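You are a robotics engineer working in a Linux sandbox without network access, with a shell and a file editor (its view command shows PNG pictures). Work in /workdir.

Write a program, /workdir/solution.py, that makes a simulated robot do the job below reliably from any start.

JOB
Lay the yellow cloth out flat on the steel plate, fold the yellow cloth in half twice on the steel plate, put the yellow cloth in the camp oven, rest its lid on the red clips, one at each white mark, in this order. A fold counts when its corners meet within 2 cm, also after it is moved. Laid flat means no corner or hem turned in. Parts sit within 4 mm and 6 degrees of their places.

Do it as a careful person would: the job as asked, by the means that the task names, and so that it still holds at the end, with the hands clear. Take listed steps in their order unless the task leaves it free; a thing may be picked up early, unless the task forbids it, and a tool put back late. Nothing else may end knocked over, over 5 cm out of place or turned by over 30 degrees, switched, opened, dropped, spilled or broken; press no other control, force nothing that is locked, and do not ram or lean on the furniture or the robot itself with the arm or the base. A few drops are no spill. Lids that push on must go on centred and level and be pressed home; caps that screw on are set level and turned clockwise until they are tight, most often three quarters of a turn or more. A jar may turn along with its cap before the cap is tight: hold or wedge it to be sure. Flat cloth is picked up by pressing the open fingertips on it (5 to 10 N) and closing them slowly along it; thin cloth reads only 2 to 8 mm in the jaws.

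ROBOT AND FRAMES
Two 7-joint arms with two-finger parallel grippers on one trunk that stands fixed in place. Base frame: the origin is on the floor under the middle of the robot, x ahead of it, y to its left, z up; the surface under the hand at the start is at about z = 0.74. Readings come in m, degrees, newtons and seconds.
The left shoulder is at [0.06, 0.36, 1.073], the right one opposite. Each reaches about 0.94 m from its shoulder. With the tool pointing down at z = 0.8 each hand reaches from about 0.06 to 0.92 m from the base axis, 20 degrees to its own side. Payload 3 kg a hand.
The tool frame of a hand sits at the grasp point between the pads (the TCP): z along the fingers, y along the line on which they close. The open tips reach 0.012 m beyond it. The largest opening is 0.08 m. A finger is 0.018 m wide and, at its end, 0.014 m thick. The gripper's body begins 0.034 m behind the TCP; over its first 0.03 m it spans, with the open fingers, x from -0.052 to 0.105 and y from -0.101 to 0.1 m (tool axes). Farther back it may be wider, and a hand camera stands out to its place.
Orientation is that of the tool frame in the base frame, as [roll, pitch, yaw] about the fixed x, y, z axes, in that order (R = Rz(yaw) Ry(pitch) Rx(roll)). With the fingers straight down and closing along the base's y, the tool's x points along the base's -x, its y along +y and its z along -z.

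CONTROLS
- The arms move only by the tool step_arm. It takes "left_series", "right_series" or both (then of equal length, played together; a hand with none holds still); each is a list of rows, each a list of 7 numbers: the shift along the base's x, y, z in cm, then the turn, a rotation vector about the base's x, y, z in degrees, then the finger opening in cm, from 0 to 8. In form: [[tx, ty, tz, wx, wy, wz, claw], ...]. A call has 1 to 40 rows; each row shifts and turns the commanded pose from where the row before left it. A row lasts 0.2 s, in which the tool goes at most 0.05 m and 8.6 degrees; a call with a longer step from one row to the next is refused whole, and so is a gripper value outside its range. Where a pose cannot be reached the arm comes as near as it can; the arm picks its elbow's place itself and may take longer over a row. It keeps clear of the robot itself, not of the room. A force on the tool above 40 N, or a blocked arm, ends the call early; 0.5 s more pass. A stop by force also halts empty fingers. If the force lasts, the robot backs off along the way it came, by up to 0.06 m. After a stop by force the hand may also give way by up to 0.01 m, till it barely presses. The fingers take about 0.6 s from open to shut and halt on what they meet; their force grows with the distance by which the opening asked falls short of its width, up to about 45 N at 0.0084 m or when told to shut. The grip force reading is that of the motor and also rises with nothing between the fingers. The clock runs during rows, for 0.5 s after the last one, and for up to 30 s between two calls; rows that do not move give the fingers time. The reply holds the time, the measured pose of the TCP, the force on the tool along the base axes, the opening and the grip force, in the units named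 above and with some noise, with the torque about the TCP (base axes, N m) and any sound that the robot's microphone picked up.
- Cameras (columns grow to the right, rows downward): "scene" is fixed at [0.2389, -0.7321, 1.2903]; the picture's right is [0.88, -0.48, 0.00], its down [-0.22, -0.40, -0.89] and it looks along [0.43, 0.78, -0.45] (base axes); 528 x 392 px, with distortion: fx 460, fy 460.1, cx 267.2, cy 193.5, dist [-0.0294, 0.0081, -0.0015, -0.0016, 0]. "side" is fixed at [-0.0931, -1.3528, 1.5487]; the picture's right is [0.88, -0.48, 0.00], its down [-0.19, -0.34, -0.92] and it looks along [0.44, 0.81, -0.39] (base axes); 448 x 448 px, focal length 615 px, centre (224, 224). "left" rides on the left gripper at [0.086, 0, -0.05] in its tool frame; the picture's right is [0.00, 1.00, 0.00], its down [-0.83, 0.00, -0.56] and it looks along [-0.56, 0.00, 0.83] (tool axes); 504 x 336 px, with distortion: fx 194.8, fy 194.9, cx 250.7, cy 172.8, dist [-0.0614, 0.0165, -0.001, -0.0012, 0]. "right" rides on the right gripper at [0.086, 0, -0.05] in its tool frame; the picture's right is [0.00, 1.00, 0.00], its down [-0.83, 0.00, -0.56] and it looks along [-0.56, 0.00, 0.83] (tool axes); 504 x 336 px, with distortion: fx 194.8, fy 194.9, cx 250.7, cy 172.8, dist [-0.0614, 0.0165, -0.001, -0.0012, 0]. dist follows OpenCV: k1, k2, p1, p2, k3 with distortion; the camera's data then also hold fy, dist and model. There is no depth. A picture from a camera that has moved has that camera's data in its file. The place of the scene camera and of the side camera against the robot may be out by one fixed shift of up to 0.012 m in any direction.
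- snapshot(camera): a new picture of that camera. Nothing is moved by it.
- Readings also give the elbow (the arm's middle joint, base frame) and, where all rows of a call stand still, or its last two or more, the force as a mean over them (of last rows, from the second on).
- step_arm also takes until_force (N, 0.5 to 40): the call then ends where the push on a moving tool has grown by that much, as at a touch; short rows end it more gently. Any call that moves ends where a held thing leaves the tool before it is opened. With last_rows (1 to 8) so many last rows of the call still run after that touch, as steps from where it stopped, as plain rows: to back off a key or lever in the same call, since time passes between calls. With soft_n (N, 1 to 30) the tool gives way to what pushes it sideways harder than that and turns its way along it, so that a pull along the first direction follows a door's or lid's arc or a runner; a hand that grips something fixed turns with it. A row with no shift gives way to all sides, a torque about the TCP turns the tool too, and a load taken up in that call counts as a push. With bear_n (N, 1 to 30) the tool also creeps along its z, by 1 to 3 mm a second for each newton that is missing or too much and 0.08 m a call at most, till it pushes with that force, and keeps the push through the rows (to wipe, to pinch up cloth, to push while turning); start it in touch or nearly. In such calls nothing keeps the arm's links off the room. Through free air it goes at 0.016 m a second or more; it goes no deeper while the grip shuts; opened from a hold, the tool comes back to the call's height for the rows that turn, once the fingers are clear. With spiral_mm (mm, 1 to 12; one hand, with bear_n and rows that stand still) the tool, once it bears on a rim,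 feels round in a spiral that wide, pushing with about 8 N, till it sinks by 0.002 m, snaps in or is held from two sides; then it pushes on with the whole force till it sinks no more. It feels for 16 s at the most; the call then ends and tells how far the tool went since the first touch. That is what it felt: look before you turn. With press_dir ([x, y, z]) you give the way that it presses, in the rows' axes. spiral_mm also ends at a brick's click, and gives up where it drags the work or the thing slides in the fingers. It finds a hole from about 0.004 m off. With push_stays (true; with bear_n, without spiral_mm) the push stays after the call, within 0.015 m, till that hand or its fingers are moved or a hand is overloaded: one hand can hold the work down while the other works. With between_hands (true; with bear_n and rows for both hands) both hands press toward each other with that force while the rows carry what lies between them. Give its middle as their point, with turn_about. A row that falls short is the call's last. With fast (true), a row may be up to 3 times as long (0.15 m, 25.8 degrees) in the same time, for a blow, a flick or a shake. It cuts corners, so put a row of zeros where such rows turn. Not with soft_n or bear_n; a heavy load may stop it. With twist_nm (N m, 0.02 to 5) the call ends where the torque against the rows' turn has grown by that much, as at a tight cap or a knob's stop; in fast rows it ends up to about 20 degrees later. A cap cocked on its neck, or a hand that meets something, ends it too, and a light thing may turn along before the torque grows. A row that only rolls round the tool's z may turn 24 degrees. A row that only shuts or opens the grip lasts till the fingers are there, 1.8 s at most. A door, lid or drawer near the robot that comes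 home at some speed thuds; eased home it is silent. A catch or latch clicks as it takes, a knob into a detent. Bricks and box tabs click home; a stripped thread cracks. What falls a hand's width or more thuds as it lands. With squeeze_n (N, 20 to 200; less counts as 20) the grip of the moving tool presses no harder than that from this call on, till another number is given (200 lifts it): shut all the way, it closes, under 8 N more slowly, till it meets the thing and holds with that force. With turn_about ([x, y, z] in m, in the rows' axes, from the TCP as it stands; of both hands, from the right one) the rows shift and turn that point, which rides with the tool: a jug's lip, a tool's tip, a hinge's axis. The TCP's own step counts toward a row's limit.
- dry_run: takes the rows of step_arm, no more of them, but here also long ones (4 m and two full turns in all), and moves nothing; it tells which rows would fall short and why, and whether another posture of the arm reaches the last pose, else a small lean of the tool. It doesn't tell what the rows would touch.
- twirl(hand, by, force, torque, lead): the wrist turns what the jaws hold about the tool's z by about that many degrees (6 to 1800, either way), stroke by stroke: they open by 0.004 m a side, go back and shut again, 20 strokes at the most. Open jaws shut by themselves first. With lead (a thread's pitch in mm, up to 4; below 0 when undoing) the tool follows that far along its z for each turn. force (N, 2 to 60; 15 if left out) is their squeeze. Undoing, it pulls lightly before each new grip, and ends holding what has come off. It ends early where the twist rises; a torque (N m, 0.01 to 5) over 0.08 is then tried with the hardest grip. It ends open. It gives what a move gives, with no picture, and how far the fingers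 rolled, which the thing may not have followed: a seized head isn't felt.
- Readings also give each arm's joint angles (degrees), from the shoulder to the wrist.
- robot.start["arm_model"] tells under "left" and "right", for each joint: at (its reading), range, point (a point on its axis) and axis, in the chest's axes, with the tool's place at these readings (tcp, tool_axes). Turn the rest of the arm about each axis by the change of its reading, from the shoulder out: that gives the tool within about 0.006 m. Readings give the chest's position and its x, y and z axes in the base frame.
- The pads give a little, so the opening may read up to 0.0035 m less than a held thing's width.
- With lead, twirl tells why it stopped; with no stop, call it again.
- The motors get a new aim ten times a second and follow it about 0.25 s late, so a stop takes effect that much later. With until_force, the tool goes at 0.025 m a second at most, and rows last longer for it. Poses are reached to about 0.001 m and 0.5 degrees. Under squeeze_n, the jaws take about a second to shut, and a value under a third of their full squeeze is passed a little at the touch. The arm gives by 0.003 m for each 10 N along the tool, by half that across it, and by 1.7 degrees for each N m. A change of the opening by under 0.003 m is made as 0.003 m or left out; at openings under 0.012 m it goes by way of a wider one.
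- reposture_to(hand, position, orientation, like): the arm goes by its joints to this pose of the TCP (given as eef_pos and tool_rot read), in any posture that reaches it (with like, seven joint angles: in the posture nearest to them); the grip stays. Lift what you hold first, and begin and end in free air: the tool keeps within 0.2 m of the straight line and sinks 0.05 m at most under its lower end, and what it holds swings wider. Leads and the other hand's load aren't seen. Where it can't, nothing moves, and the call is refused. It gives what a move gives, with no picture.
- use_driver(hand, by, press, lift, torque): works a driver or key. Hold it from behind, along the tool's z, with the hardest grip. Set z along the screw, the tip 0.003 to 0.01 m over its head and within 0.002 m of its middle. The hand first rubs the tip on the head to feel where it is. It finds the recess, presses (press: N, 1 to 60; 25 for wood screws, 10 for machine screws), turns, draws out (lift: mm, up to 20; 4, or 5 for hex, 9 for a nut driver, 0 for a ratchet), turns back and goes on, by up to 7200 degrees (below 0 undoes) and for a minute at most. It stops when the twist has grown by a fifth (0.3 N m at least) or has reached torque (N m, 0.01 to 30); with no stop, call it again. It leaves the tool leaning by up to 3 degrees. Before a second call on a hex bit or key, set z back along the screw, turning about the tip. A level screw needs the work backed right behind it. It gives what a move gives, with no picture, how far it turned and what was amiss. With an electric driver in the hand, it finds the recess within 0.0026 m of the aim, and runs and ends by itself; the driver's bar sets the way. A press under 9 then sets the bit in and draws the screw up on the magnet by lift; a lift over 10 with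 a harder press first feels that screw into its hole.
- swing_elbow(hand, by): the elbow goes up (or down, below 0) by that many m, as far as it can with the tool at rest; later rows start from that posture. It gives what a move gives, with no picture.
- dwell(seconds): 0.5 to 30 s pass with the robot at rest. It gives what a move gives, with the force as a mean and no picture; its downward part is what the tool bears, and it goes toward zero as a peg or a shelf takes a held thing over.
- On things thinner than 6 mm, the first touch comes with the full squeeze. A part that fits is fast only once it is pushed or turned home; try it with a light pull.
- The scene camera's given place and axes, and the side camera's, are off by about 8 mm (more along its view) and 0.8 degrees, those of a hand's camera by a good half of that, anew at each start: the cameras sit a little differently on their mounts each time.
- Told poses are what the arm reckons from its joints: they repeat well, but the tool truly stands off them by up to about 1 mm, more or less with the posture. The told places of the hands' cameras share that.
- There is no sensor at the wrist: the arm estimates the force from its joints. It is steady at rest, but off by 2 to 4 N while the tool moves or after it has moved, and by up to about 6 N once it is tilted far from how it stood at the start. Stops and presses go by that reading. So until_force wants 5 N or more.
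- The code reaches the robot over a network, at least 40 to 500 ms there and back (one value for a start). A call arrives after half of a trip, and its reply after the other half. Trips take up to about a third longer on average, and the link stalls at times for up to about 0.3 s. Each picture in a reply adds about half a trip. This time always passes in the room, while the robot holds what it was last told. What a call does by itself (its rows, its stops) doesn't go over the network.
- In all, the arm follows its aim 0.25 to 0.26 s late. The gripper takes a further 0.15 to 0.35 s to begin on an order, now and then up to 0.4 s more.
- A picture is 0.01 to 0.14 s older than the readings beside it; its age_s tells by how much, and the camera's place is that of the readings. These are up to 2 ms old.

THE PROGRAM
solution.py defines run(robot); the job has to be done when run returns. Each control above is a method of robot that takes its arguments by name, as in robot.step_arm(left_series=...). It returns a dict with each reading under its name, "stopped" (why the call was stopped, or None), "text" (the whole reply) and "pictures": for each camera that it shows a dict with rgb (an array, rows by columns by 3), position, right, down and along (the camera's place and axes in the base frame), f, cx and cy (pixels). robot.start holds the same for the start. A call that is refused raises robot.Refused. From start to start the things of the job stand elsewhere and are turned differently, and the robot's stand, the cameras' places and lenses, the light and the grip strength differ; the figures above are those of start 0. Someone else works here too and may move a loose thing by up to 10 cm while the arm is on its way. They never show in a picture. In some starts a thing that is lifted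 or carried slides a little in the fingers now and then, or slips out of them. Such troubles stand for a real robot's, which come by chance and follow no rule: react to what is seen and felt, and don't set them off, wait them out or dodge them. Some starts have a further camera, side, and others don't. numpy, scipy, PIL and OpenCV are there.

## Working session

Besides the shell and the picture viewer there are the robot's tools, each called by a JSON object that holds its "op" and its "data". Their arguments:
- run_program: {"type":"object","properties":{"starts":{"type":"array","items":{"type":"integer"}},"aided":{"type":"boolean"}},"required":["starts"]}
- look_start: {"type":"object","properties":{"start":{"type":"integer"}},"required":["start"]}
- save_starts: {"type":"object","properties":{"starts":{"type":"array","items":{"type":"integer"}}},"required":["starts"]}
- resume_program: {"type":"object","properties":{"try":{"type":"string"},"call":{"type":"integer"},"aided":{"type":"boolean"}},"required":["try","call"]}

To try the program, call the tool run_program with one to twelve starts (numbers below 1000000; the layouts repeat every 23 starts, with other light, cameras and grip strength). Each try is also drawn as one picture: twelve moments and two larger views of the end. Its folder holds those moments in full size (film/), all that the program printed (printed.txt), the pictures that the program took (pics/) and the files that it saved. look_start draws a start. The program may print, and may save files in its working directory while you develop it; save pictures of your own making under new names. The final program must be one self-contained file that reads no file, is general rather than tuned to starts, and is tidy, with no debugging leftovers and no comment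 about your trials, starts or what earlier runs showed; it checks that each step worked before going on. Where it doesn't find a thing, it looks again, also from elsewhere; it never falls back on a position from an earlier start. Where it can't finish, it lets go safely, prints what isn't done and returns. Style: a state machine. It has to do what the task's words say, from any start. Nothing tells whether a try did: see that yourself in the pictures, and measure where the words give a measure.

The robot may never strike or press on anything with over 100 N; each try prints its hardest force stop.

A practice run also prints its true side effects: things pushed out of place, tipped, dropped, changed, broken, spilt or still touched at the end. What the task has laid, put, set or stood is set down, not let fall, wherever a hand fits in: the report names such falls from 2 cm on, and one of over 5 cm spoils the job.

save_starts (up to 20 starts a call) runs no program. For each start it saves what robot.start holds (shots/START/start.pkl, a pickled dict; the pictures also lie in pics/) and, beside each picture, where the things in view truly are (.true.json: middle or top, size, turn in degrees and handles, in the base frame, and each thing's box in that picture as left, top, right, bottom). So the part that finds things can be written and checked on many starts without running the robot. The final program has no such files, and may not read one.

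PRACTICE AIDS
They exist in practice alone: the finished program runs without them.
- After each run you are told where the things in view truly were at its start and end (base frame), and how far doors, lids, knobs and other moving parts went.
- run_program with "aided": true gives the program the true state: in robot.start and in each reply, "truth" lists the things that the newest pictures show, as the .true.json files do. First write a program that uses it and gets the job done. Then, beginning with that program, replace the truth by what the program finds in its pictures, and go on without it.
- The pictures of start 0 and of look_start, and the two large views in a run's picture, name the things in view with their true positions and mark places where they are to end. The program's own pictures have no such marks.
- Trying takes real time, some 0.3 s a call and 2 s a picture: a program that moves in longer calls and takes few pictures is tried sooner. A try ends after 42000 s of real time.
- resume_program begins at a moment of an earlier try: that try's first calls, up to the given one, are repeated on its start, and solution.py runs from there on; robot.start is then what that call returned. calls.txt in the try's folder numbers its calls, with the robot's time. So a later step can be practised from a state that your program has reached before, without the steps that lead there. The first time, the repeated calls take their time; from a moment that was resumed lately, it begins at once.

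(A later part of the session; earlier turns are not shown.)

```bash
cd /workdir/dev; cat src/70_laundry.py src/80_job.py; cat exp18.py; cat tail0.py
```

```text
# ---------------------------------------------------------------- handling the cloth

NARROW = 0.15                   # closer together than this, both hands turn their cameras outward


class Laundry:
    """What the hands do to the cloth. Places are given in the plate's axes u and v."""

    def __init__(self, arms, plate):
        self.arms, self.plate = arms, plate
        self.outward = False    # whether the right hand's camera points away from the left hand

    def spot(self, u, v, height):
        return at(self.plate.point(u, v), self.plate.z + height)

    def aside(self, hand, axes=None):
        return Pose(self.spot(-0.2, 0.03 + 0.27 * SIDE[hand], 0.25), axes)

    def pair(self, middle, spacing, yaw=0.0, pitch=0.0, roll=0.0, opening=None):
        """Both hands side by side across the heading yaw, their fingers closing along it; roll lowers the left one."""
        swing = tipped(yaw, pitch) @ tipped(yaw - 90, roll)
        across = swing @ at(unit(yaw + 90), 0) * spacing / 2
        lean = np.interp(spacing, *(((0.09, 0.15), (20, 10)) if self.outward else ((0.15, 0.18), (15, 10))))
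        right = tool(yaw + 90, lean) if self.outward else tool(yaw - 90, -lean)
        return {'left': Pose(middle + across, swing @ tool(yaw - 90, lean), opening),
                'right': Pose(middle - across, swing @ right, opening)}

    def see(self, around=None):
        """Look down on the cloth, by default on the plate."""
        around = self.plate.point(-0.02, 0.04) if around is None else around
        self.arms.rise(HANDS, self.plate.z + 0.1)
        self.arms.move({'right': self.aside('right'), 'left': Pose(at(self.arms.tcp('left'), self.plate.z + 0.14))})
        self.arms.travel({'left': Pose(at(around - [0.125, 0], self.plate.z + 0.275), tool(-179, -34), 8)})
        self.arms.move({'left': Pose()}, {'left': Pose()})
        return Cloth(self.arms.look('left'), around, 0.28, self.plate)

    def approach(self, hand, pose):
        """Bring one hand to just over a pose, with the other one out of its way."""
        other = HANDS[hand == 'left']
        self.arms.move({other: self.aside(other)})
        self.arms.travel({hand: Pose(at(pose.place, self.plate.z + 0.14), pose.axes, pose.opening)})
        self.arms.arrive({hand: Pose(at(pose.place, self.plate.z + 0.045), pose.axes)})

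    def approach_pair(self, middle, spacing, yaw, opening):
        """Bring both hands to just over a pair of points; sharp angles are taken only low down, where the arms clear each other."""
        def way(height, spacing, yaw):
            return self.pair(at(middle, self.plate.z + height), spacing, yaw, opening=opening)

        mild = max(yaw, -45)
        start = way(0.22, spacing, mild)
        for hand, pose in start.items():
            pose.place = self.spot(-0.12, 0.02 + 0.17 * SIDE[hand], 0.22)
        self.arms.travel(start)
        self.arms.move(way(0.15, spacing + 0.04, mild), way(0.13, spacing, mild), way(0.11, spacing, yaw))
        self.arms.arrive(way(0.045, spacing, yaw))

    def press(self, hands, force):
        self.arms.move({hand: Pose(at(self.arms.tcp(hand), self.plate.z + 0.018)) for hand in hands}, step=0.02)
        self.arms.work(hands, [self.arms.opening[hands[0]]] * 4, bear_n=force)

    def pinch(self, hands, drift=None):
        """Press open fingers on the cloth and close them; with drift, the finger on that side stays where it is."""
        self.press(hands, 7)
        openings = np.arange(self.arms.opening[hands[0]] - 0.5, -0.1, -0.5)
        self.arms.work(hands, openings, (0, 0, 0) if drift is None else at(drift * 0.0025, 0), bear_n=7)
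        self.arms.work(hands, [0] * 2, bear_n=7)
        self.check_hold(hands)

    def check_hold(self, hands):
        if any(self.arms.width(hand) < 0.0008 for hand in hands):
            raise Trouble('the cloth is not in the fingers')

    def let_go(self, hands, shift):
        self.arms.work(hands, [1, 2, 3, 4, 5, 5], shift)

    def slide(self, grip, goal, turn, yaw=-15):
        """Press the left hand's open fingers on the cloth at grip, carry that point to goal and turn it."""
        self.approach('left', Pose(grip, tool(yaw - turn / 2), 8))
        self.press(('left',), 6)
        self.arms.move({'left': Pose(at(goal, self.arms.tcp('left')[2]), tool(yaw + turn / 2))}, step=0.008, turn=4, bear_n=6)

    def hang_by_one(self, place, inward, lane):
        """Pick the cloth up at one point and draw it onto the plate over the table's edge."""
        arms, edge = self.arms, self.plate.brink
        yaw = -63 + wrap(heading(inward) + 90 + 63, 180)
        side = np.sign(unit(yaw - 90) @ inward)
        axes = tool(self.plate.yaw - 90 * side)
        self.approach('left', Pose(place, tool(yaw), 4))
        self.pinch(('left',), inward)
        v = self.plate.local(place)[1]
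        arms.move({'left': Pose(at(arms.tcp('left'), self.plate.z + 0.16))},
                  {'left': Pose(self.spot(edge + 0.05, 0.85 * v, 0.34))},
                  {'left': Pose(self.spot(edge - 0.08, (v + lane) / 2, 0.34), axes)},
                  {'left': Pose(self.spot(edge - 0.08, lane, 0.26))}, step=0.04)
        self.check_hold(('left',))
        arms.move(*[{'left': Pose(self.spot(edge + u, lane, height))} for u, height in ((-0.05, 0.16), (0.05, 0.1), (0.23, 0.05))],
                  {'left': Pose(self.spot(edge + 0.31, lane, 0.035), tipped(self.plate.yaw, 15) @ axes)}, step=0.035)
        self.let_go(('left',), (0, 0, 0.003))

    def can_take(self, grips):
        """Whether both hands get at these grips while staying over the plate."""
        yaw = wrap(grips.yaw - self.plate.yaw)
        outward = grips.spacing < NARROW or yaw < -8
        u, v = self.plate.local(grips.points[1] + (0.12 if outward else 0.04) * unit(grips.yaw - 90))
        room = v > (-0.17 if u < -0.13 else -0.125) and self.plate.local(grips.points[1])[0] < -0.03
        on_table = min(self.plate.local(point)[0] for point in grips.points) > self.plate.brink + 0.035
        return room and on_table and -65 < yaw < (5 if outward else 25)

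    def take_hem(self, grips):
        """Pinch a hem with both hands, lift it and pull it taut; returns the hands' spacing."""
        arms = self.arms
        self.outward = grips.spacing < NARROW or wrap(grips.yaw - self.plate.yaw) < -8
        self.approach_pair(grips.middle, grips.spacing, grips.yaw, 4)
        self.pinch(HANDS, unit(grips.yaw))
        middle = (arms.tcp('left') + arms.tcp('right')) / 2
        spacing = grips.spacing + 0.002
        high = self.spot(-0.14, 0.04, 0.22)
        arms.move(self.pair(at(middle, self.plate.z + 0.08), spacing, grips.yaw), self.pair(high, spacing, self.plate.yaw), step=0.03)
        widest = CLOTH - np.maximum(grips.margins, 0.035).sum()
        if widest > spacing + 0.005:
            arms.move(self.pair(high, widest, self.plate.yaw), step=0.002, until_force=5)
            spacing = length(arms.tcp('left') - arms.tcp('right')) - 0.003
        self.check_hold(HANDS)
        return spacing

    def lane(self, overhang, spacing):
        """The v along which to carry a hem, so that the cloth lands on the plate and the right hand has room."""
        return max(0.02 - overhang, spacing / 2 - (0.005 if self.outward else 0.09))

    def draw_over_edge(self, spacing, overhang):
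        """Hang the cloth beyond the table's edge and draw it onto the plate; its far hem comes to lie nearest."""
        def way(u, height, pitch=0, roll=0, yaw=0):
            return self.pair(self.spot(self.plate.brink + u, v, height), spacing, self.plate.yaw + yaw, pitch, roll)

        v, roll = self.lane(overhang, spacing), np.clip(VAR['roll'] * overhang, -15, 15)
        self.arms.move(way(0.05, 0.28, 0, roll), way(-0.05, 0.29, 0, roll), way(-0.06, 0.18, 0, roll), step=0.04)
        self.check_hold(HANDS)
        self.arms.move(way(0.01, 0.13, 0, roll), way(0.14, 0.08, 5, roll / 2), way(0.21, 0.05, 15, 0, -4),
                       way(0.25, 0.034, 25, 0, -8), step=0.03)
        self.let_go(HANDS, (0, 0, 0.002))

    def lay_out(self, spacing, overhang):
        """Lift the cloth by its hem over the far side of the plate and lay it down toward the robot."""
        def way(u, height, pitch=0):
            return self.pair(self.spot(u, v, height), spacing, self.plate.yaw, pitch)

        arms, v = self.arms, self.lane(overhang, spacing)
        arms.move(way(-0.04, 0.25, 15), way(0.04, 0.275, 35), way(0.085, 0.27, 45), step=0.04)
        arms.move(way(0.1, 0.26, 50), step=0.007)
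        arms.work(HANDS, [0] * 3)
        self.check_hold(HANDS)
        arms.move(way(0.095, 0.245, 50), way(0.035, 0.21, 35), step=0.02)
        arms.move(way(-0.045, 0.13, 15), way(-0.115, 0.06), way(-0.142, 0.04), way(-0.145, 0.019), step=0.03)
        arms.work(HANDS, [0] * 2, bear_n=3)
        arms.work(HANDS, np.arange(0.7, 4.8, 0.5), at(-0.0027 * unit(self.plate.yaw), 0), bear_n=3)

    def fold(self, box, across, spacing, goal, yaw):
        """Pinch two points of the line that halves the cloth and lift it, so that its halves hang side by side.

        Then draw them onto the plate over the table's edge, toward the heading yaw, till they lie round goal.
        """
        def way(ahead, height, pitch=0):
            return self.pair(at(goal + ahead * unit(yaw), self.plate.z + height), spacing, yaw, pitch)

        arms = self.arms
        self.outward = spacing < NARROW
        self.approach_pair(box.centre, spacing, across, 3.5)
        self.pinch(HANDS)
        arms.move(self.pair(at(box.centre, self.plate.z + 0.11), spacing, across),
                  self.pair(at(box.centre, self.plate.z + 0.145), spacing, max(across, -65)), step=0.02)
        edge = (self.plate.brink - self.plate.local(goal)[0]) / np.cos(np.radians(yaw - self.plate.yaw))
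        arms.move(way(0, 0.17), way(edge - 0.055, 0.165), way(edge - 0.055, 0.06), step=0.025)
        self.check_hold(HANDS)
        arms.move(way(edge + 0.03, 0.05), way(0.03, 0.04, 5), way(0.052, 0.026, 5), step=0.02)
        arms.work(HANDS, [1, 2, 3, 3])
        arms.move(way(0.095, 0.028, 15), step=0.012)


VAR = dict(roll=0)
# ---------------------------------------------------------------- the job

SURVEY = {'left': [(0.66, 0.40, 1.00, 0, -10), (0.70, 0.12, 0.96, 0, -20), (0.72, 0.10, 0.92, -90, 0), (0.74, 0.24, 0.97, -179, -20)],
          'right': [(0.66, -0.22, 1.00, 0, -10), (0.68, 0.03, 0.96, 0, -10), (0.70, 0.05, 0.92, 90, 0), (0.66, -0.02, 0.97, 179, -25)]}
FLIP = -1


class Job:
    def __init__(self, robot):
        self.arms = Arms(robot)

    def survey(self):
        arms = self.arms
        views = {hand: [] for hand in HANDS}
        park = {hand: Pose((0.55, 0.05 + 0.3 * SIDE[hand], 1.0), None, 8) for hand in HANDS}
        arms.move(park)
        for hand in HANDS[::-1]:
            for x, y, z, yaw, lean in SURVEY[hand]:
                arms.move({hand: Pose((x, y, z), tool(yaw, lean))}, {hand: Pose()})
                views[hand].append(arms.look(hand))
            arms.move({hand: Pose(park[hand].place, tool(0))})
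        arms.mounts, self.plate = calibrate(views, find_plate(views['left'] + views['right']))
        self.laundry = Laundry(arms, self.plate)
        sights = []
        for view in views['left'] + views['right']:
            try:
                sights.append(Cloth(view, (0.85, 0.1), 0.62, self.plate))
            except Trouble:
                continue
        return max(sights, key=lambda c: (c.whole, c.area)).centre
def one(L,hems,d,lane):
    h=max(hems,key=lambda h:h.span+0.2*(h.leg_at_start+h.leg_at_end>0)+max(h.leg_at_start,h.leg_at_end)*0.5)
    p=h.start+d*h.along if h.leg_at_start else h.end-d*h.along if h.leg_at_end else (h.start+h.end)/2
    L.hang_by_one(p+GRIP_DEPTH*h.inward,h.inward,lane)
def best(L,c):
    def score(g):
        yaw=abs(wrap(g.yaw-L.plate.yaw+20))
        return g.worth+0.06*L.can_take(g)-0.0002*yaw-0.002*max(0,yaw-125)
    return max(c.hem_grips(),key=score,default=None)
def flatten(job,out,rounds=9):
    L=job.laundry; pl=job.plate; last=''; home=pl.point(-0.012,0.03)
    for n in range(rounds):
        try:
            TAG[0]='flat%d'%n; c=L.see(); g=best(L,c); b=c.box(); out.append('%.2f/%.0f'%(c.area/CLOTH**2,1000*g.worth if g else 0)); log(g,b)
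            flat=b.fits(CLOTH,CLOTH,0.0125); turn=wrap(pl.yaw-b.yaw,90)
            if flat and length(b.centre-home)<0.02 and abs(turn)<5: return b
            if n==rounds-1: break
            if n==0 and VAR['unroll'] and g is not None and g.worth<0.16:
                tail=c.outline[np.argmin(c.outline[:,0])]; grip=tail+0.11*unit(heading(c.centre-tail))
                L.slide(grip,pl.point(pl.local(grip)[0]-0.01,-0.02),0,0); out.append('unroll'); continue
            if flat or (last=='lay' and c.area>0.85*CLOTH**2):
                goal=home if flat else pl.point(max(-0.012,pl.local(b.centre)[0]+0.045),0.03)
                lead=0.025*(goal-b.centre)/length(goal-b.centre)
                L.slide(b.centre+lead,goal+spin(UP,turn)[:2,:2]@lead,turn); last='smooth'; out.append(last); continue
            if g is not None and not L.can_take(g):
                yaw=wrap(g.yaw-pl.yaw); turn=(np.clip(yaw,-45,-5) if g.spacing<NARROW else -45 if yaw<-60 else np.clip(yaw,0,8))-yaw
                goal=pl.point(-0.125,0.0 if g.spacing>NARROW and yaw>-8 else 0.06)+spin(UP,turn)[:2,:2]@(c.centre-g.middle)
                u,v=pl.local(goal)
                L.slide(c.centre,pl.point(u,np.clip(v,0,0.06)),turn); out.append('s%.0f'%turn); continue
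            if g is None:
                one(L,c.hems(1),0.04,0.065); last='one'; out.append('one'); continue
            sp=L.take_hem(g); 
            if sp>0.155 or (last=='draw' and sp>0.125): L.lay_out(sp,g.overhang(sp)); last='lay'
            else: L.draw_over_edge(sp,g.overhang(sp)); last='draw'
            out.append(last+'%.0f'%(sp*1000))
        except Trouble:
            log(traceback.format_exc()); out.append('TR')
            try: job.arms.work(HANDS,[2,4,5,5])
            except Trouble: pass
def true(job,name): return [t for t in job.arms.truth if t['name']==name][0]
def errs(job,n):
    try: T=np.array(true(job,'yellow cloth')['own_corners'])
    except IndexError: return '?'
    D=np.sort(np.linalg.norm(T[:,None]-T[None],axis=2),1)
    return '[%s]'%' '.join('%.0f'%(1000*d) for d in (np.unique(D[:,1]) if n==1 else [D.max()]))
def folds(job,b,out):
    L=job.laundry; pl=job.plate; arms=job.arms
    L.fold(b,b.yaw,0.2,pl.point(-0.09,0.03),pl.yaw+8)
    TAG[0]='fold1'; b=L.see().box(); log(b); out.append('F1'+errs(job,1))
    L.fold(b,b.yaw-90,CLOSEST,pl.point(-0.1,0.055),pl.yaw-3)
    TAG[0]='fold2'; b=L.see().box(); log(b); out.append('F2'+errs(job,2))
    return b
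def carry(job,b,oven,out):
    L=job.laundry; pl=job.plate; arms=job.arms
    n=unit(b.yaw); edge=b.centre+n*b.size[0]/2
    L.approach('right',Pose(edge-0.014*n,tool(b.yaw,22),4)); L.pinch(('right',)); out.append('w%.1f'%(arms.width('right')*1000))
    az=heading(oven-[0.06,-0.36])
    def way(a,z,pitch): return {'right':Pose(at(oven+a*unit(az),z),tool(az,pitch))}
    arms.move({'right':Pose(at(arms.tcp('right')-[0.04,0,0],0.9))},step=0.02)
    arms.move({'right':Pose(at(pl.point(-0.08,-0.05),0.99),tool(0,10))},way(0,0.99,20),way(0.07,0.93,30),step=0.03)
    arms.work(('right',),[0]*3); scene(arms.robot,'hang')
    arms.move(way(0.07,0.895,30),way(0.03,0.86,25),way(-0.035,0.82,10),way(-0.07,0.806,0),step=0.015)
    arms.work(('right',),[1,2,3,4,4])
    arms.rise(('right',),0.95)
    arms.move({'right':Pose(at(oven-[0.11,0],0.99),tool(179,-30),8)},{'right':Pose()})
    TAG[0]='oven'; arms.look('right'); out.append('OV'+errs(job,2))
def run(robot):
    k=variant(robot); job=Job(robot); arms=job.arms
    VAR.update(roll=200,unroll=k%2)
    oven=np.array([t for t in robot.start['truth'] if t['name']=='camp oven'][0]['centre'][:2])
    where=job.survey(); L=job.laundry; pl=job.plate
    TAG[0]='heap'; c=L.see(where); out=[]
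    try:
        one(L,c.hems(1),0.04,0.13 if VAR['unroll'] else 0.065)
        b=flatten(job,out)
        if b: carry(job,folds(job,b,out),oven,out)
    except Exception: log(traceback.format_exc()); out.append('ERR')
    print(*out)

# ---- dev
import pickle, os, traceback
LOG=open('log.txt','w')
def log(*a): print(*a,file=LOG,flush=True)
def f3(v): return '('+' '.join('%.0f'%(x*1000) for x in v)+')'
def tcloth(truth):
    c=[t for t in truth or [] if t['name']=='yellow cloth']
    return (''.join(f3(p) for p in c[0]['own_corners'])+' %s %s'%(c[0]['lies_open'],c[0]['top_z'])) if c else ''
N=[0]; TAG=['']
def _look(self,hand):
    o=self.robot.snapshot(camera=hand); N[0]+=1
    pickle.dump(dict(pictures=o['pictures'],state={k:v for k,v in self.state.items() if k!='pictures'},truth=o.get('truth',[]),mount=self.mounts[hand],tag=TAG[0],plate=vars(PL[0]) if PL else None),open('v%03d.pkl'%N[0],'wb'))
    self.truth=o.get('truth',[])
    log('look',N[0],TAG[0],hand,self.state['t'],tcloth(o.get('truth')))
    return View(o['pictures'][hand],self.tcp(hand),self.axes(hand),self.width(hand),self.mounts[hand])
Arms.look=_look
PL=[]
_li=Laundry.__init__
def _linit(self,arms,plate,*a): _li(self,arms,plate,*a); PL[:]=[plate]; log('plate',plate)
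Laundry.__init__=_linit
_play=Arms.play
def _p(self,series,**o):
    try: return _play(self,series,**o)
    finally:
        s=self.state; log(' ',s['t'],*[h[0]+f3(s[h+'_eef_pos'])+' y%.0f w%.1f F'%(attitude(h,self.axes(h))[2],1000*s[h+'_grip_width'])+f3(np.array(s[h+'_force'])/1000) for h in series],o or '',s['stopped'] or '',*[l for l in s['text'].split('\n') if 'reach' in l or 'sound' in l.lower()])
Arms.play=_p
def variant(robot):
    import re
    m=re.search(r'start(\d+)',os.getcwd()); log(os.getcwd())
    return int(m.group(1)) if m else int(abs(robot.start['right_eef_pos'][0])*1e4+abs(robot.start['left_eef_pos'][1])*1e4)
def restore(robot,path):
    job=Job(robot); import glob
    for f in sorted(glob.glob('/workdir/runs/%s/v*.pkl'%path)):
        o=pickle.load(open(f,'rb'))
        if o['plate']: job.plate=Plate(**o['plate']); job.arms.mounts[list(o['pictures'])[0]]=o['mount']
    if 'left_eef_pos' not in robot.start: job.arms.state=robot.dwell(seconds=0.5)
    job.laundry=Laundry(job.arms,job.plate); return job
def scene(robot,name):
    cv2.imwrite(name+'.png',robot.snapshot(camera='scene')['pictures']['scene']['rgb'][:,:,::-1])
def handpic(robot,h,name):
    cv2.imwrite(name+'.png',robot.snapshot(camera=h)['pictures'][h]['rgb'][:,:,::-1])
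```

```bash
cd /workdir/dev; cat src/20_view.py src/30_plate.py src/40_cloth.py
```

```text
# ---------------------------------------------------------------- pictures

GREEN, WARM, LIGHT = range(3)


class View:
    """A hand camera's picture, as log colours against those of the table top.

    The channels are GREEN (green over red and blue), WARM (red over blue) and LIGHT. Pixels
    that show the hand itself are NaN.
    """

    def __init__(self, picture, tcp, axes, opening, mount):
        self.told_place = np.array(picture['position'], float)
        self.told_axes = np.array([picture['right'], picture['down'], picture['along']], float).T
        self.focal = np.array([picture['f'], picture.get('fy', picture['f'])], float)
        self.centre = np.array([picture['cx'], picture['cy']], float)
        self.dist = np.array(picture.get('dist', np.zeros(5)), float)
        self.remount(mount)
        r, g, b = np.moveaxis(np.log(picture['rgb'].astype(np.float32) + 4), 2, 0)
        self.colours = np.dstack([g - (r + b) / 2, r - b, (r + g + b) / 3])
        self.colours[self._hand_mask(tcp, axes, opening)] = np.nan
        self.colours -= self._table_colour()

    def remount(self, mount):
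        """Correct the told camera pose by a shift and a turn in the camera's own axes."""
        self.place = self.told_place + self.told_axes @ mount[:3]
        self.axes = self.told_axes @ Rotation.from_rotvec(mount[3:], degrees=True).as_matrix()

    def _hand_mask(self, tcp, axes, opening):
        mask = np.zeros(self.colours.shape[:2], np.uint8)
        for side in (-1, 1):
            span = side * (opening / 2 + np.array([-0.004, 0.021]))
            finger = box_corners((-0.013, 0.013), span, (-0.036, TIP + 0.003))
            cv2.fillConvexPoly(mask, cv2.convexHull(self.project(tcp + finger @ axes.T).astype(np.int32)), 1)
        mask[int(self.project(tcp + axes @ [0.036, 0, -0.027])[1]):] = 1
        return mask > 0

    def _table_colour(self):
        smooth = cv2.blur(self.colours, (5, 5)).reshape(-1, 3)
        green = smooth[(smooth[:, GREEN] > 0.07) & (np.abs(smooth[:, WARM]) < 0.22) & (smooth[:, LIGHT] > 3.6)]
        if len(green) < 1500:
            raise Trouble('the table top is not in the picture')
        rough = np.median(green, axis=0)
        return np.median(green[np.abs(green[:, WARM] - rough[WARM]) < 0.05], axis=0)

    def project(self, points):
        q = (np.asarray(points, float) - self.place) @ self.axes
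        depth = np.maximum(q[..., 2], 1e-3)
        x, y = q[..., 0] / depth, q[..., 1] / depth
        r2 = np.minimum(x * x + y * y, 4.0)
        k1, k2, p1, p2, k3 = self.dist
        gain = 1 + r2 * (k1 + r2 * (k2 + r2 * k3))
        flat = np.stack([x * gain + 2 * p1 * x * y + p2 * (r2 + 2 * x * x),
                         y * gain + 2 * p2 * x * y + p1 * (r2 + 2 * y * y)], -1)
        return np.clip(flat * self.focal + self.centre, -3000, 3000)

    def rays(self, pixels):
        """Lines of sight in the camera's own axes."""
        flat = (np.asarray(pixels, float).reshape(-1, 1, 2) - self.centre) / self.focal
        stop = (cv2.TERM_CRITERIA_COUNT, 30, 0)
        return at(cv2.undistortPointsIter(flat, np.eye(3), self.dist, None, None, stop)[:, 0], 1.0)

    def drop(self, rays, z):
        """Where lines of sight meet the height z."""
        ways = rays @ self.axes.T
        return (self.place + ways * ((z - self.place[2]) / ways[:, 2])[:, None])[:, :2]

    def sample(self, points):
        """The colours seen at points in space."""
        pixels = self.project(points).astype(np.float32)
        grid = pixels.reshape(-1, pixels.shape[-2], 2)
        seen = cv2.remap(self.colours, grid, None, cv2.INTER_LINEAR, borderValue=(np.nan,) * 3)
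        return seen.reshape(pixels.shape[:-1] + (3,))


class Plan:
    """A view redrawn as a square map of one height; rows run along y, columns along x."""

    def __init__(self, view, centre, reach, z, step):
        self.step, self.z = step, z
        self.origin = np.asarray(centre, float)[:2] - reach
        ticks = np.arange(int(2 * reach / step) + 1)
        self.xy = self.points(np.dstack(np.meshgrid(ticks, ticks)))
        self.colours = view.sample(at(self.xy, z))

    def points(self, cells):
        return self.origin + self.step * np.asarray(cells, float)

    def read(self, layer, points):
        """The values of a layer of this map at points."""
        cells = (np.asarray(points) - self.origin) / self.step
        return ndimage.map_coordinates(layer.astype(np.float32), [cells[..., 1], cells[..., 0]], order=1)


def find_step(view, points, normals, z, reach, level):
    """Trace an edge: near each point, where level(colours) passes from below 0 to above 0 along the normal.

    Returns the places found and which of the points they belong to.
    """
    offsets = np.arange(-reach - 0.004, reach + 0.0041, 0.0005)
    levels = level(view.sample(at(points[:, None] + normals[..., None, :] * offsets[:, None], z)))
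    levels = np.clip(levels, -1, 1)
    span = 8
    sums = np.cumsum(np.nan_to_num(levels), 1) / span
    after, before = sums[:, 2 * span:] - sums[:, span:-span], sums[:, span:-span] - sums[:, :-2 * span]
    best = np.argmax(after - before, 1)
    rows = np.arange(len(points))
    window = levels[rows[:, None], best[:, None] + np.arange(1, 2 * span + 1)]
    good = (window[:, :3].mean(1) < -0.5) & (window[:, -3:].mean(1) > 0.5) & np.isfinite(window).all(1)
    low, high = window[:, :3].mean(1, keepdims=True), window[:, -3:].mean(1, keepdims=True)
    share = ((window - low) / np.maximum(high - low, 1e-3)).mean(1)
    shift = offsets[best] + 0.00025 + 0.008 * (1 - share)
    return (points + normals * shift[:, None])[good], good


# ---------------------------------------------------------------- the plate and the cameras' mounts

def greenness(colours):
    """About 1 on the table top, about -1 on bare steel, NaN on anything coloured."""
    level = 1 + colours[..., GREEN] / 0.052
    return np.where(np.abs(colours[..., WARM]) < 0.12, level, np.nan)


@dataclass
class Plate:
    """The steel plate; its own axes u and v run away from the robot and to the left."""
    centre: np.ndarray
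    yaw: float
    half: np.ndarray
    z: float
    brink: float                # u of the table's near edge

    def point(self, u, v):
        return self.centre + u * unit(self.yaw) + v * unit(self.yaw + 90)

    def local(self, xy):
        return (np.asarray(xy)[..., :2] - self.centre) @ np.array([unit(self.yaw), unit(self.yaw + 90)]).T

    def sides(self):
        """Outward normal, distance from the middle and half length of each side."""
        return [(unit(self.yaw + 90 * k), self.half[k % 2], self.half[1 - k % 2]) for k in range(4)]


def find_plate(views):
    """The grey rectangle in the green top, from the straight colour steps in all the views."""
    middle, step, bins = np.array([0.75, 0.0]), 0.004, 400
    places, slopes = [], []
    for view in views:
        plan = Plan(view, middle, 0.55, SURFACE_Z, step)
        level = cv2.GaussianBlur(np.clip(greenness(plan.colours), -1, 1), (3, 3), 0)
        slope = np.nan_to_num(np.dstack(np.gradient(level)[::-1]))
        steep = np.linalg.norm(slope, axis=2) > 0.25
        places.append(plan.xy[steep] - middle)
        slopes.append(slope[steep])
    places, slopes = np.vstack(places), np.vstack(slopes)
    ticks = (np.arange(bins) - bins / 2 + 0.5) * step
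    widths = ticks[None, :] - ticks[:, None]

    def profile(angle):
        rise = slopes @ unit(angle)
        square = np.abs(rise) > 0.95 * np.linalg.norm(slopes, axis=1)
        cells = (places @ unit(angle) / step + bins / 2).astype(int)
        return ndimage.gaussian_filter1d(np.bincount(cells[square], rise[square], bins), 1.0)

    def span(angle):
        rise = profile(angle)
        score = np.sqrt(np.outer(np.maximum(-rise, 0), np.maximum(rise, 0))) * ((widths > 0.29) & (widths < 0.5))
        low, high = np.unravel_index(np.argmax(score), score.shape)
        return score[low, high], ticks[low], ticks[high]

    yaw = max(np.arange(-30.0, 30.1), key=lambda a: span(a)[0] + span(a + 90)[0])
    (deep, near, far), (wide, right, left) = span(yaw), span(yaw + 90)
    if min(deep, wide) < 8:
        raise Trouble('the steel plate is not in sight')
    brink = ticks[np.argmax(profile(yaw) * (ticks < near))]
    centre = middle + unit(yaw) * (near + far) / 2 + unit(yaw + 90) * (right + left) / 2
    return Plate(centre, yaw, np.array([far - near, left - right]) / 2, SURFACE_Z, brink - (near + far) / 2)


def calibrate(views, plate):
    """Fit both cameras' mounts and the plate so that all views agree on the plate's edges."""
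    def unpack(x):
        mounts = {'left': x[0:6], 'right': x[6:12]}
        for hand in HANDS:
            for view in views[hand]:
                view.remount(mounts[hand])
        return mounts, Plate(x[12:14], x[14], x[15:17], x[17], plate.brink)

    def misfit(x):
        sides = unpack(x)[1].sides()
        parts = [x[:12] / np.tile([0.005] * 3 + [0.5] * 3, 2), [(x[17] - SURFACE_Z) / 0.004]]
        for view, k, rays in traces:
            gaps = (view.drop(rays, x[17]) - x[12:14]) @ sides[k][0] - sides[k][1]
            parts.append(gaps / 0.002)
        return np.concatenate(parts)

    x = np.r_[np.zeros(12), plate.centre, plate.yaw, plate.half, plate.z]
    for reach in (0.02, 0.004):
        guess, traces = unpack(x)[1], []
        for view in views['left'] + views['right']:
            for k, (normal, distance, half) in enumerate(guess.sides()):
                along = np.linspace(-0.92, 0.92, 30)[:, None] * half * np.array([-normal[1], normal[0]])
                found, _ = find_step(view, guess.centre + normal * distance + along, normal, guess.z, reach, greenness)
                if len(found) >= 5:
                    traces.append((view, k, view.rays(view.project(at(found, guess.z)))))
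        if len(traces) < 12:
            raise Trouble('too few edges of the steel plate are in sight')
        x = least_squares(misfit, x, loss='soft_l1', f_scale=0.5, x_scale='jac').x
    if np.median(np.abs(misfit(x)[13:])) > 0.5:
        raise Trouble('the views of the steel plate disagree')
    return unpack(x)


# ---------------------------------------------------------------- the cloth

CLOTH = 0.273                   # side of the square cloth
CHECK = CLOTH / 10              # period of its gingham
GRIP_DEPTH = 0.026              # how far inside a hem the TCP is set down for a pinch
BLUR = 0.003                    # how far the outline seen lies outside the true one
CLOSEST = 0.086                 # least spacing of the two hands


@dataclass
class Hem:
    """A straight piece of hem that lies open; the cloth is on the left of the way from start to end."""
    start: np.ndarray
    end: np.ndarray
    shade: int                  # 1 where the outermost stripe is yellow, -1 where it is white
    leg_at_start: float = 0.0   # length of the hem that it meets in a corner, if any
    leg_at_end: float = 0.0

    @property
    def span(self):
        return length(self.end - self.start)

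    @property
    def along(self):
        return (self.end - self.start) / self.span

    @property
    def inward(self):
        return np.array([-self.along[1], self.along[0]])


@dataclass
class Grips:
    """Two pinch points on one hem, the left one first when the hem faces the robot."""
    points: list
    margins: np.ndarray         # from each to the end of what is seen of the hem
    corners: np.ndarray         # whether that end is a corner of the cloth
    worth: float                # their spacing, less what had to be given up in safe distance

    @property
    def yaw(self):
        return heading(self.points[0] - self.points[1]) - 90

    @property
    def spacing(self):
        return length(self.points[0] - self.points[1])

    @property
    def middle(self):
        return (self.points[0] + self.points[1]) / 2

    def overhang(self, spacing):
        """How far the middle of the whole hem lies to the left of the middle between the hands."""
        hidden = CLOTH - spacing - self.margins.sum()
        return (self.margins[0] - self.margins[1] + hidden * (int(self.corners[1]) - int(self.corners[0]))) / 2


@dataclass
class Box:
    """The rectangle that the outline follows; sides and corners count from the far one, leftward."""
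    centre: np.ndarray
    yaw: float
    size: np.ndarray            # along yaw and across it
    side_gaps: np.ndarray       # how far the outline strays from each side
    corner_gaps: np.ndarray     # how far it keeps from each corner

    def fits(self, long, short, play):
        """Whether the outline is a clean rectangle with these sides."""
        return max(np.abs(np.sort(self.size) - (short, long)).max(), self.side_gaps.max(), self.corner_gaps.max()) < play

    def corner(self, k):
        signs = np.array([(1, 1), (-1, 1), (-1, -1), (1, -1)][k])
        return self.centre + (signs * self.size / 2) @ np.array([unit(self.yaw), unit(self.yaw + 90)])


class Cloth:
    """The cloth as one view shows it: its outline and the hems along that outline."""

    def __init__(self, view, centre, reach, plate, z=None):
        self.plan = Plan(view, centre, reach, (z or plate.z) + 0.001, 0.001)
        colours = cv2.GaussianBlur(self.plan.colours, (0, 0), 0.8)
        self.warm = np.nan_to_num(colours[..., WARM])
        not_red = colours[..., GREEN] > -0.3
        yellow = cv2.morphologyEx(np.uint8((self.warm > 0.78) & not_red), cv2.MORPH_OPEN, disc(1))
        on_table = plate.local(self.plan.xy)[..., 0] > plate.brink + 0.007
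        mask = np.uint8((self.warm > 0.1) & not_red & on_table) & cv2.dilate(yellow, disc(25))
        mask = cv2.morphologyEx(cv2.morphologyEx(mask, cv2.MORPH_OPEN, disc(2)), cv2.MORPH_CLOSE, disc(10))
        labels, _ = ndimage.label(mask)
        counts = np.bincount(labels[yellow > 0], minlength=2)[1:]
        if counts.max() < 600:
            raise Trouble('the cloth is not in sight')
        self.mask = ndimage.binary_fill_holes(labels == 1 + np.argmax(counts))
        blind = np.pad(np.isnan(colours[..., WARM]), 1, constant_values=True)
        self.whole = not (cv2.dilate(np.uint8(blind), disc(3))[1:-1, 1:-1] & self.mask).any()
        self.area = self.mask.sum() * self.plan.step ** 2
        self.centre = self.plan.xy[self.mask].mean(0)
        contour = max(cv2.findContours(np.uint8(self.mask), cv2.RETR_EXTERNAL, cv2.CHAIN_APPROX_NONE)[0], key=len)
        self.outline = self.plan.points(contour[::1 if cv2.contourArea(contour, oriented=True) > 0 else -1, 0])

    def box(self):
        (x, y), size, yaw = cv2.minAreaRect(np.float32(1000 * self.outline))
        size = np.array(size[::1 if abs(wrap(yaw, 180)) <= 45 else -1]) / 1000
        centre, yaw = np.array([x, y]) / 1000, wrap(yaw, 90)
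        for _ in range(3):
            offsets, slopes, gaps = [], [], []
            for k in range(4):
                out, along = ((self.outline - centre) @ unit(yaw + 90 * (k + j)) for j in (0, 1))
                side = (out > 0) & (np.abs(along) < size[1 - k % 2] / 2 - 0.022)
                if side.sum() < 10:
                    return Box(centre, yaw, size, np.ones(4), np.ones(4))
                out, along = out[side], along[side]
                offsets.append(np.percentile(out, 65))
                gaps.append(np.abs(out - offsets[-1]).max())
                slopes.append((np.polyfit(along, out, 1)[0], np.ptp(along) ** 2 / (np.std(out) + 0.001)))
            offsets, slopes = np.array(offsets), np.array(slopes)
            centre = centre + (offsets[:2] - offsets[2:]) / 2 @ np.array([unit(yaw), unit(yaw + 90)])
            size = offsets[:2] + offsets[2:]
            yaw -= np.degrees(np.average(slopes[:, 0], weights=slopes[:, 1]))
        box = Box(centre, yaw, size - 2 * BLUR, np.array(gaps), None)
        box.corner_gaps = np.array([0 if self.covers(box.corner(k)) else np.linalg.norm(self.outline - box.corner(k), axis=1).min()
                                    for k in range(4)])
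        return box

    def _straight_stretches(self):
        """Evenly spaced points along each nearly straight stretch of the outline, and the way inward from it."""
        smooth = np.float32(1000 * ndimage.gaussian_filter1d(self.outline, 2.5, axis=0, mode='wrap'))
        bends = sorted(np.argmin(np.abs(smooth - p).sum(1)) for p in cv2.approxPolyDP(smooth, 3.5, True))
        for first, last in zip(bends, bends[1:] + [bends[0] + len(smooth)]):
            points = np.take(self.outline, np.arange(first, last + 1), axis=0, mode='wrap')
            if length(points[-1] - points[0]) > 0.02:
                middle, along = fit_line(points)
                along *= np.sign(along @ (points[-1] - points[0]))
                inward = np.array([-along[1], along[0]])
                ticks = np.arange((points[0] - middle) @ along, (points[-1] - middle) @ along, 0.001)
                bow = np.polyfit((points - middle) @ along, (points - middle) @ inward, 2 if len(ticks) > 80 else 1)
                yield middle + ticks[:, None] * along + np.polyval(bow, ticks)[:, None] * inward, inward

    def hems(self, checks=2):
        """Hems, in order round the outline: behind them so many checks run parallel, beginning with a whole stripe."""
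        depths = 0.004 + np.arange(27 * checks) * CHECK / 27
        pieces = []
        for line, inward in self._straight_stretches():
            warm = self.plan.read(self.warm, line[:, None] + depths[:, None] * inward)
            waves = (warm * np.exp(-2j * np.pi * (depths / CHECK - 0.25))).reshape(-1, checks, 27).mean(2)
            waves = ndimage.uniform_filter1d(waves, 27, axis=0, mode='reflect')
            runs = []
            for shade, blur in ((1, 0.0026), (-1, 0.0013)):
                depth = blur - np.angle(shade * waves * np.exp(2j * np.pi * blur / CHECK)) * CHECK / (2 * np.pi)
                good = ((np.abs(depth - blur) < 0.0033) & (np.abs(waves) > 0.06)).all(1)
                for run, in ndimage.find_objects(ndimage.label(good)[0]):
                    if run.stop - run.start >= 18:
                        ends = line[[run.start, run.stop - 1]] + depth[run, 0].mean() * inward
                        runs.append((run.start, Hem(ends[0], ends[1], shade)))
            pieces += [hem for _, hem in sorted(runs, key=lambda run: run[0])]
        return join_hems(pieces)

    def covers(self, point):
        return self.plan.read(self.mask, np.array([point]))[0] > 0.5

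    def hem_grips(self):
        """For each hem, pleated or not, that is open far enough: where two hands can pinch one layer of it."""
        hems = self.hems()
        for k, first in enumerate(hems):
            last = None
            for hem in hems[k:] + hems[:k]:
                if last and not (hem.shade == last.shade and length(hem.start - last.end) < 0.07
                                 and abs(wrap(heading(hem.along) - heading(first.along))) < 30):
                    break
                last = hem
                span, legs = length(last.end - first.start), np.array([first.leg_at_start, last.leg_at_end])
                corners = (legs > 0.06) & ((legs == legs.max()) | (span > CLOTH - 0.02))
                ends = ((first.start, first.along, first.inward), (last.end, -last.along, last.inward))
                wanted, least = np.array([(0.04, 0.033) if corner else
                                          (0.016, 0.012) if self.covers(end - 0.025 * along + 0.012 * inward) else
                                          (0.032, 0.025) for corner, (end, along, inward) in zip(corners, ends)]).T
                share = max(0.0, (CLOSEST + wanted.sum() - span) / (wanted - least).sum())
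                if share <= 1:
                    margins = wanted + share * (least - wanted)
                    points = [end + m * along + GRIP_DEPTH * inward for m, (end, along, inward) in zip(margins, ends)]
                    yield Grips(points, margins, corners, span - wanted.sum())


def join_hems(hems):
    """Join pieces that are in line with each other, and mark the corners where two hems meet."""
    def meeting(a, b):
        return length(b.start - a.end), wrap(heading(b.along) - heading(a.along))

    k = 0
    while len(hems) > 1 and k < len(hems):
        a, b = hems[k - 1], hems[k]
        gap, turn = meeting(a, b)
        if gap < 0.035 and abs(turn) < 16 and a.shade == b.shade and abs((b.start - a.end) @ a.inward) < 0.007:
            a.end = b.end
            del hems[k]
        else:
            k += 1
    for a, b in zip(hems, hems[1:] + hems[:1]):
        gap, turn = meeting(a, b)
        if gap < 0.045 and abs(turn - 90) < 18:
            a.end = b.start = crossing(a.start, a.along, b.start, b.along)
            a.leg_at_end, b.leg_at_start = b.span, a.span
    return [hem for hem in hems if hem.span > 0.025]
```

```bash
cd /workdir/dev; cat errs.sh strip.py zoom.py; ./errs.sh 032 3 | cut -c1-230 | head -120
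```

```text
#!/bin/bash
for d in ../runs/$1_start*; do grep -B1 '^Traceback' $d/log.txt | grep -v '^Trace\|^--' | sed 's/approached as far as the arm can//; s/the commanded pose is now the measured one//' | cut -c1-230 | head -${2:-2} | sed "s/^/${d##*start}:/"; grep -v '^ \|^look\|^Trace\|^Grips\|^plate\|^/\|^None\|^Box\|out of reach\|was stopped' $d/log.txt | sort | uniq -c | cut -c1-200; done
exec(open('/workdir/dev/lib.py').read())
# usage: strip.py run [scale] [tag prefixes] [starts]
run=sys.argv[1]; sc=float(sys.argv[2]) if len(sys.argv)>2 else 0.7
tags=tuple(sys.argv[3].split(',')) if len(sys.argv)>3 else ('flat','slid','fold')
only=sys.argv[4].split(',') if len(sys.argv)>4 else None
rows=[]
for d in sorted(glob.glob('/workdir/runs/%s_start*'%run),key=lambda s:int(s.split('start')[1])):
    if only and d.split('start')[1] not in only: continue
    ims=[]
    for f in sorted(glob.glob(d+'/v*.pkl')):
        v=newview(f)
        if not v.tag.startswith(tags) or v.plate is None: continue
        cen=v.plate.point(-0.02,0.02) if not v.tag.startswith('heap') else (0.68,0.53)
        try: im=draw_cloth(v,Cloth(v,cen,0.21,v.plate),d.split('start')[1]+' '+f[-7:-4]+' '+v.tag)
        except Trouble: im=np.ascontiguousarray(rgbplan(v,Plan(v,cen,0.21,0.74,0.001)).transpose(1,0,2)[::-1,::-1])
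        ims.append(cv2.resize(im,None,fx=sc,fy=sc,interpolation=cv2.INTER_AREA))
    if ims: rows.append(ims)
W=int(2000/rows[0][0].shape[1]); n=max(map(len,rows)); z=rows[0][0]*0
if n<=W//2:
    tile([i for r in rows for i in r+[z]*(n-len(r))],n*(W//n))
else:
    n=min(n,W); tile([i for r in rows for i in r+[z]*(-len(r)%n)],n)
exec(open('/workdir/dev/lib.py').read())
np.set_printoptions(precision=0,suppress=True)
ims=[]
for a in sys.argv[2:]:
    s,n=a.split('/')
    fs=sorted(glob.glob('/workdir/runs/%s_start%s/v*.pkl'%(sys.argv[1],s)))
    f=[f for f in fs if (f.endswith('%03d.pkl'%int(n)) if n.isdigit() else pickle.load(open(f,'rb'))['tag']==n)]
    if not f: continue
    v=newview(f[-1]); im=cv2.resize(v.rgb[30:290,112:392,::-1],None,fx=1.7,fy=1.7,interpolation=cv2.INTER_CUBIC).copy()
    cv2.putText(im,a,(4,18),0,0.6,(0,255,255)); ims.append(im)
    try:
        b=Cloth(v,v.plate.point(-0.02,0.04),0.28,v.plate).box(); t=[t for t in v.truth if t['name']=='yellow cloth'][0]
        print(a,'yaw %.0f'%b.yaw,b.centre*1000,b.size*1000,b.side_gaps*1000,b.corner_gaps*1000,t['lies_open'],*(np.array(t['own_corners'])*1000))
    except Exception as e: print(a,e)
tile(ims,4)
0:  155.8 l(758 171 909) y-93 w1.9 F(0 0 1) r(740 9 892) y-88 w2.3 F(0 3 -1)   left hand out of reach, : row 3 (row 3: the arm would meet the other arm; short by 0.024 m and 4.0 degrees)
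      1 
1:  152.1 l(625 212 957) y-90 w2.0 F(1 -0 -0) r(626 37 958) y90 w0.0 F(0 -1 -0)  stopped in row 9 (right hand): the held thing left the tool; 
1:  181.7 l(601 138 755) y-141 w0.0 F(0 -0 7) {'bear_n': 7} 
1:  208.2 l(583 155 755) y-149 w0.0 F(1 -1 7) {'bear_n': 7} 
      4 
      3 <run_path>.Trouble: the cloth is not in the fingers
10:  218.8 l(475 188 801) y-82 w2.0 F(-1 1 0) r(513 -8 801) y-82 w2.0 F(0 1 1)   left hand out of reach, : row 1 (row 1: the arm would meet the other arm; short by 0.01 m and 0.0 degrees)
      1 
11:  185.6 l(735 200 886) y-91 w2.1 F(-1 -0 2) r(719 9 871) y-89 w2.6 F(-0 1 0)   left hand out of reach, : row 4 (row 4: the arm would meet the other arm; short by 0.022 m and 4.0 degrees)
11:  255.2 l(646 212 866) y-90 w40.0 F(0 0 1) r(645 37 850) y-90 w41.6 F(-0 -0 2)   left hand out of reach, : row 5 (row 5: the arm would meet the other arm; short by 0.015 m and 0.0 degrees)
11:  294.6 l(769 177 920) y-93 w2.1 F(1 -2 0) r(759 9 911) y-88 w2.3 F(1 4 1)   left hand out of reach, : row 2 (row 2: the arm would meet the other arm; short by 0.014 m and 3.0 degrees)
      3 
2:  153.7 l(636 226 838) y-86 w0.0 F(-1 -1 -2) r(650 55 837) y-86 w2.5 F(0 -0 0)  stopped in row 4 (left hand): the held thing left the tool; 
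      1 
4:  153.9 l(647 264 756) y-94 w0.0 F(-3 1 6) r(635 94 755) y-94 w2.2 F(-2 1 8) {'bear_n': 7} 
4:  201.9 l(722 203 872) y-91 w1.5 F(2 2 -2) r(720 9 869) y-89 w2.0 F(0 0 0)   left hand out of reach, : row 4 (row 4: the arm would meet the other arm; short by 0.004 m and 1.0 degrees)
      2 
      1 <run_path>.Trouble: the cloth is not in the fingers
5:  269.8 l(762 175 914) y-93 w2.2 F(1 -1 0) r(760 9 912) y-87 w2.2 F(-2 2 2)   left hand out of reach, : row 2 (row 2: the arm would meet the other arm; short by 0.004 m and 1.0 degrees)
      1 
6:  172.8 l(623 203 772) y-90 w1.9 F(-0 1 1) r(620 9 759) y-90 w2.3 F(0 -1 1)   left hand out of reach, : row 11 (row 11: the arm would meet the other arm; short by 0.012 m and 0.0 degrees)
      1 
7:  209.3 l(748 198 903) y-92 w2.4 F(-1 -0 0) r(740 11 895) y-88 w1.8 F(-0 -1 -2)   left hand out of reach, : row 3 (row 3: the arm would meet the other arm; short by 0.012 m and 2.0 degrees)
7:  230.5 l(737 181 862) y-93 w39.5 F(-0 0 1) r(729 18 856) y-93 w40.9 F(-1 -3 -1)   left hand out of reach, : row 6 (row 6: the arm would meet the other arm; short by 0.007 m and 0.0 degrees)
      2 
8:  119.5 l(686 207 851) y-135 w2.1 F(1 -2 -1) r(629 149 851) y46 w2.1 F(-0 -0 0)   left hand out of reach, : row 6 (row 6: the arm would meet the other arm; short by 0.01 m and 3.0 degrees) right hand out of reach, approached as 
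      1 
```

```bash
cd /workdir/dev; grep -n -B14 -m1 '^Traceback' ../runs/032_start5/log.txt | cut -c1-200; echo; grep -n -B14 -m1 '^Traceback' ../runs/032_start6/log.txt | cut -c1-200;  python3 strip.py 032 0.52 flat,fold
```

```text
120-  246.0 l(644 276 961) y-84 w40.0 F(1 -1 -0) r(644 -64 962) y-85 w41.4 F(-0 0 0)  
121-  247.8 l(604 225 852) y-85 w40.0 F(-1 -2 -2) r(619 60 852) y-84 w41.4 F(-2 1 2)  
122-  249.2 l(602 225 787) y-84 w40.0 F(-0 -2 -1) r(619 60 787) y-84 w41.4 F(-0 -0 1)  
123-  250.4 l(602 225 760) y-84 w40.0 F(-1 -2 -1) r(619 59 760) y-84 w41.4 F(-1 -0 1)  
124-  252.6 l(603 224 755) y-84 w40.2 F(-2 0 7) r(619 61 756) y-84 w38.7 F(-1 -1 8) {'bear_n': 7} 
125-  255.0 l(624 225 755) y-84 w5.0 F(-2 -2 8) r(638 64 756) y-84 w4.0 F(-4 -0 8) {'bear_n': 7} 
126-  256.2 l(624 225 755) y-84 w5.0 F(-2 -2 7) r(638 64 756) y-84 w4.0 F(-4 0 8) {'bear_n': 7} 
127-  258.6 l(623 209 957) y-90 w2.2 F(0 -2 -1) r(625 41 958) y-90 w2.2 F(-1 2 -2)  
128-  260.3 l(624 210 958) y-90 w2.2 F(0 -4 -1) r(624 40 960) y-90 w2.2 F(-0 3 2) {'until_force': 5} stopped in row 4 (left hand): the force on the tool changed by as much as was asked; the commanded 
129-  263.4 l(849 176 1011) y-95 w2.2 F(1 -6 -2) r(850 8 1011) y-85 w2.2 F(-1 4 3)  
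130-  265.0 l(864 176 1001) y-96 w2.2 F(2 -5 -1) r(865 8 1002) y-84 w2.2 F(1 1 0)  
131-  266.4 l(864 176 1001) y-96 w2.2 F(2 -5 -1) r(865 8 1002) y-84 w2.2 F(1 1 0)  
132-  268.3 l(800 175 952) y-94 w2.2 F(3 -3 -2) r(799 9 951) y-86 w2.2 F(-0 1 0)  
133-  269.8 l(762 175 914) y-93 w2.2 F(1 -1 0) r(760 9 912) y-87 w2.2 F(-2 2 2)   left hand out of reach, approached as far as the arm can: row 2 (row 2: the arm would meet the other arm; short by 0.0
134:Traceback (most recent call last):

72-  147.0 l(644 276 960) y-93 w39.9 F(0 2 1) r(644 -64 960) y-93 w40.7 F(-1 -1 2)  
73-  149.1 l(622 266 849) y-92 w39.9 F(1 -0 1) r(614 91 849) y-93 w40.7 F(-0 -0 1)  
74-  150.4 l(621 266 784) y-93 w39.9 F(2 -0 0) r(613 91 785) y-93 w40.7 F(-0 -0 0)  
75-  151.5 l(621 265 758) y-93 w39.9 F(2 -1 1) r(612 91 758) y-93 w40.7 F(0 -0 1)  
76-  153.5 l(621 265 756) y-93 w39.9 F(1 -0 7) r(614 92 755) y-93 w39.7 F(0 0 7) {'bear_n': 7} 
77-  156.4 l(642 264 756) y-93 w3.2 F(-1 -0 7) r(632 93 755) y-93 w2.3 F(-4 1 9) {'bear_n': 7} 
78-  157.5 l(642 264 756) y-93 w3.2 F(-1 0 9) r(632 93 755) y-93 w2.3 F(-3 1 7) {'bear_n': 7} 
79-  160.0 l(624 214 955) y-90 w2.1 F(-0 0 -1) r(624 36 954) y-90 w2.3 F(-0 1 -0)  
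80-  161.9 l(624 223 960) y-90 w2.1 F(-0 -2 0) r(625 27 961) y-90 w2.3 F(-0 3 -1) {'until_force': 5} 
81-  164.4 l(850 203 1009) y-94 w1.9 F(-0 0 -0) r(849 8 1009) y-86 w2.3 F(-2 -1 -0)  
82-  165.7 l(865 202 1000) y-95 w1.9 F(-1 0 0) r(864 9 999) y-86 w2.3 F(-1 -2 1)  
83-  167.0 l(865 202 1000) y-95 w1.9 F(-1 0 0) r(864 9 999) y-85 w2.3 F(-1 -2 0)  
84-  168.9 l(799 203 950) y-93 w1.9 F(1 1 0) r(799 9 950) y-87 w2.3 F(-1 0 0)  
85-  172.8 l(623 203 772) y-90 w1.9 F(-0 1 1) r(620 9 759) y-90 w2.3 F(0 -1 1)   left hand out of reach, approached as far as the arm can: row 11 (row 11: the arm would meet the other arm; short by 0.
86:Traceback (most recent call last):
```

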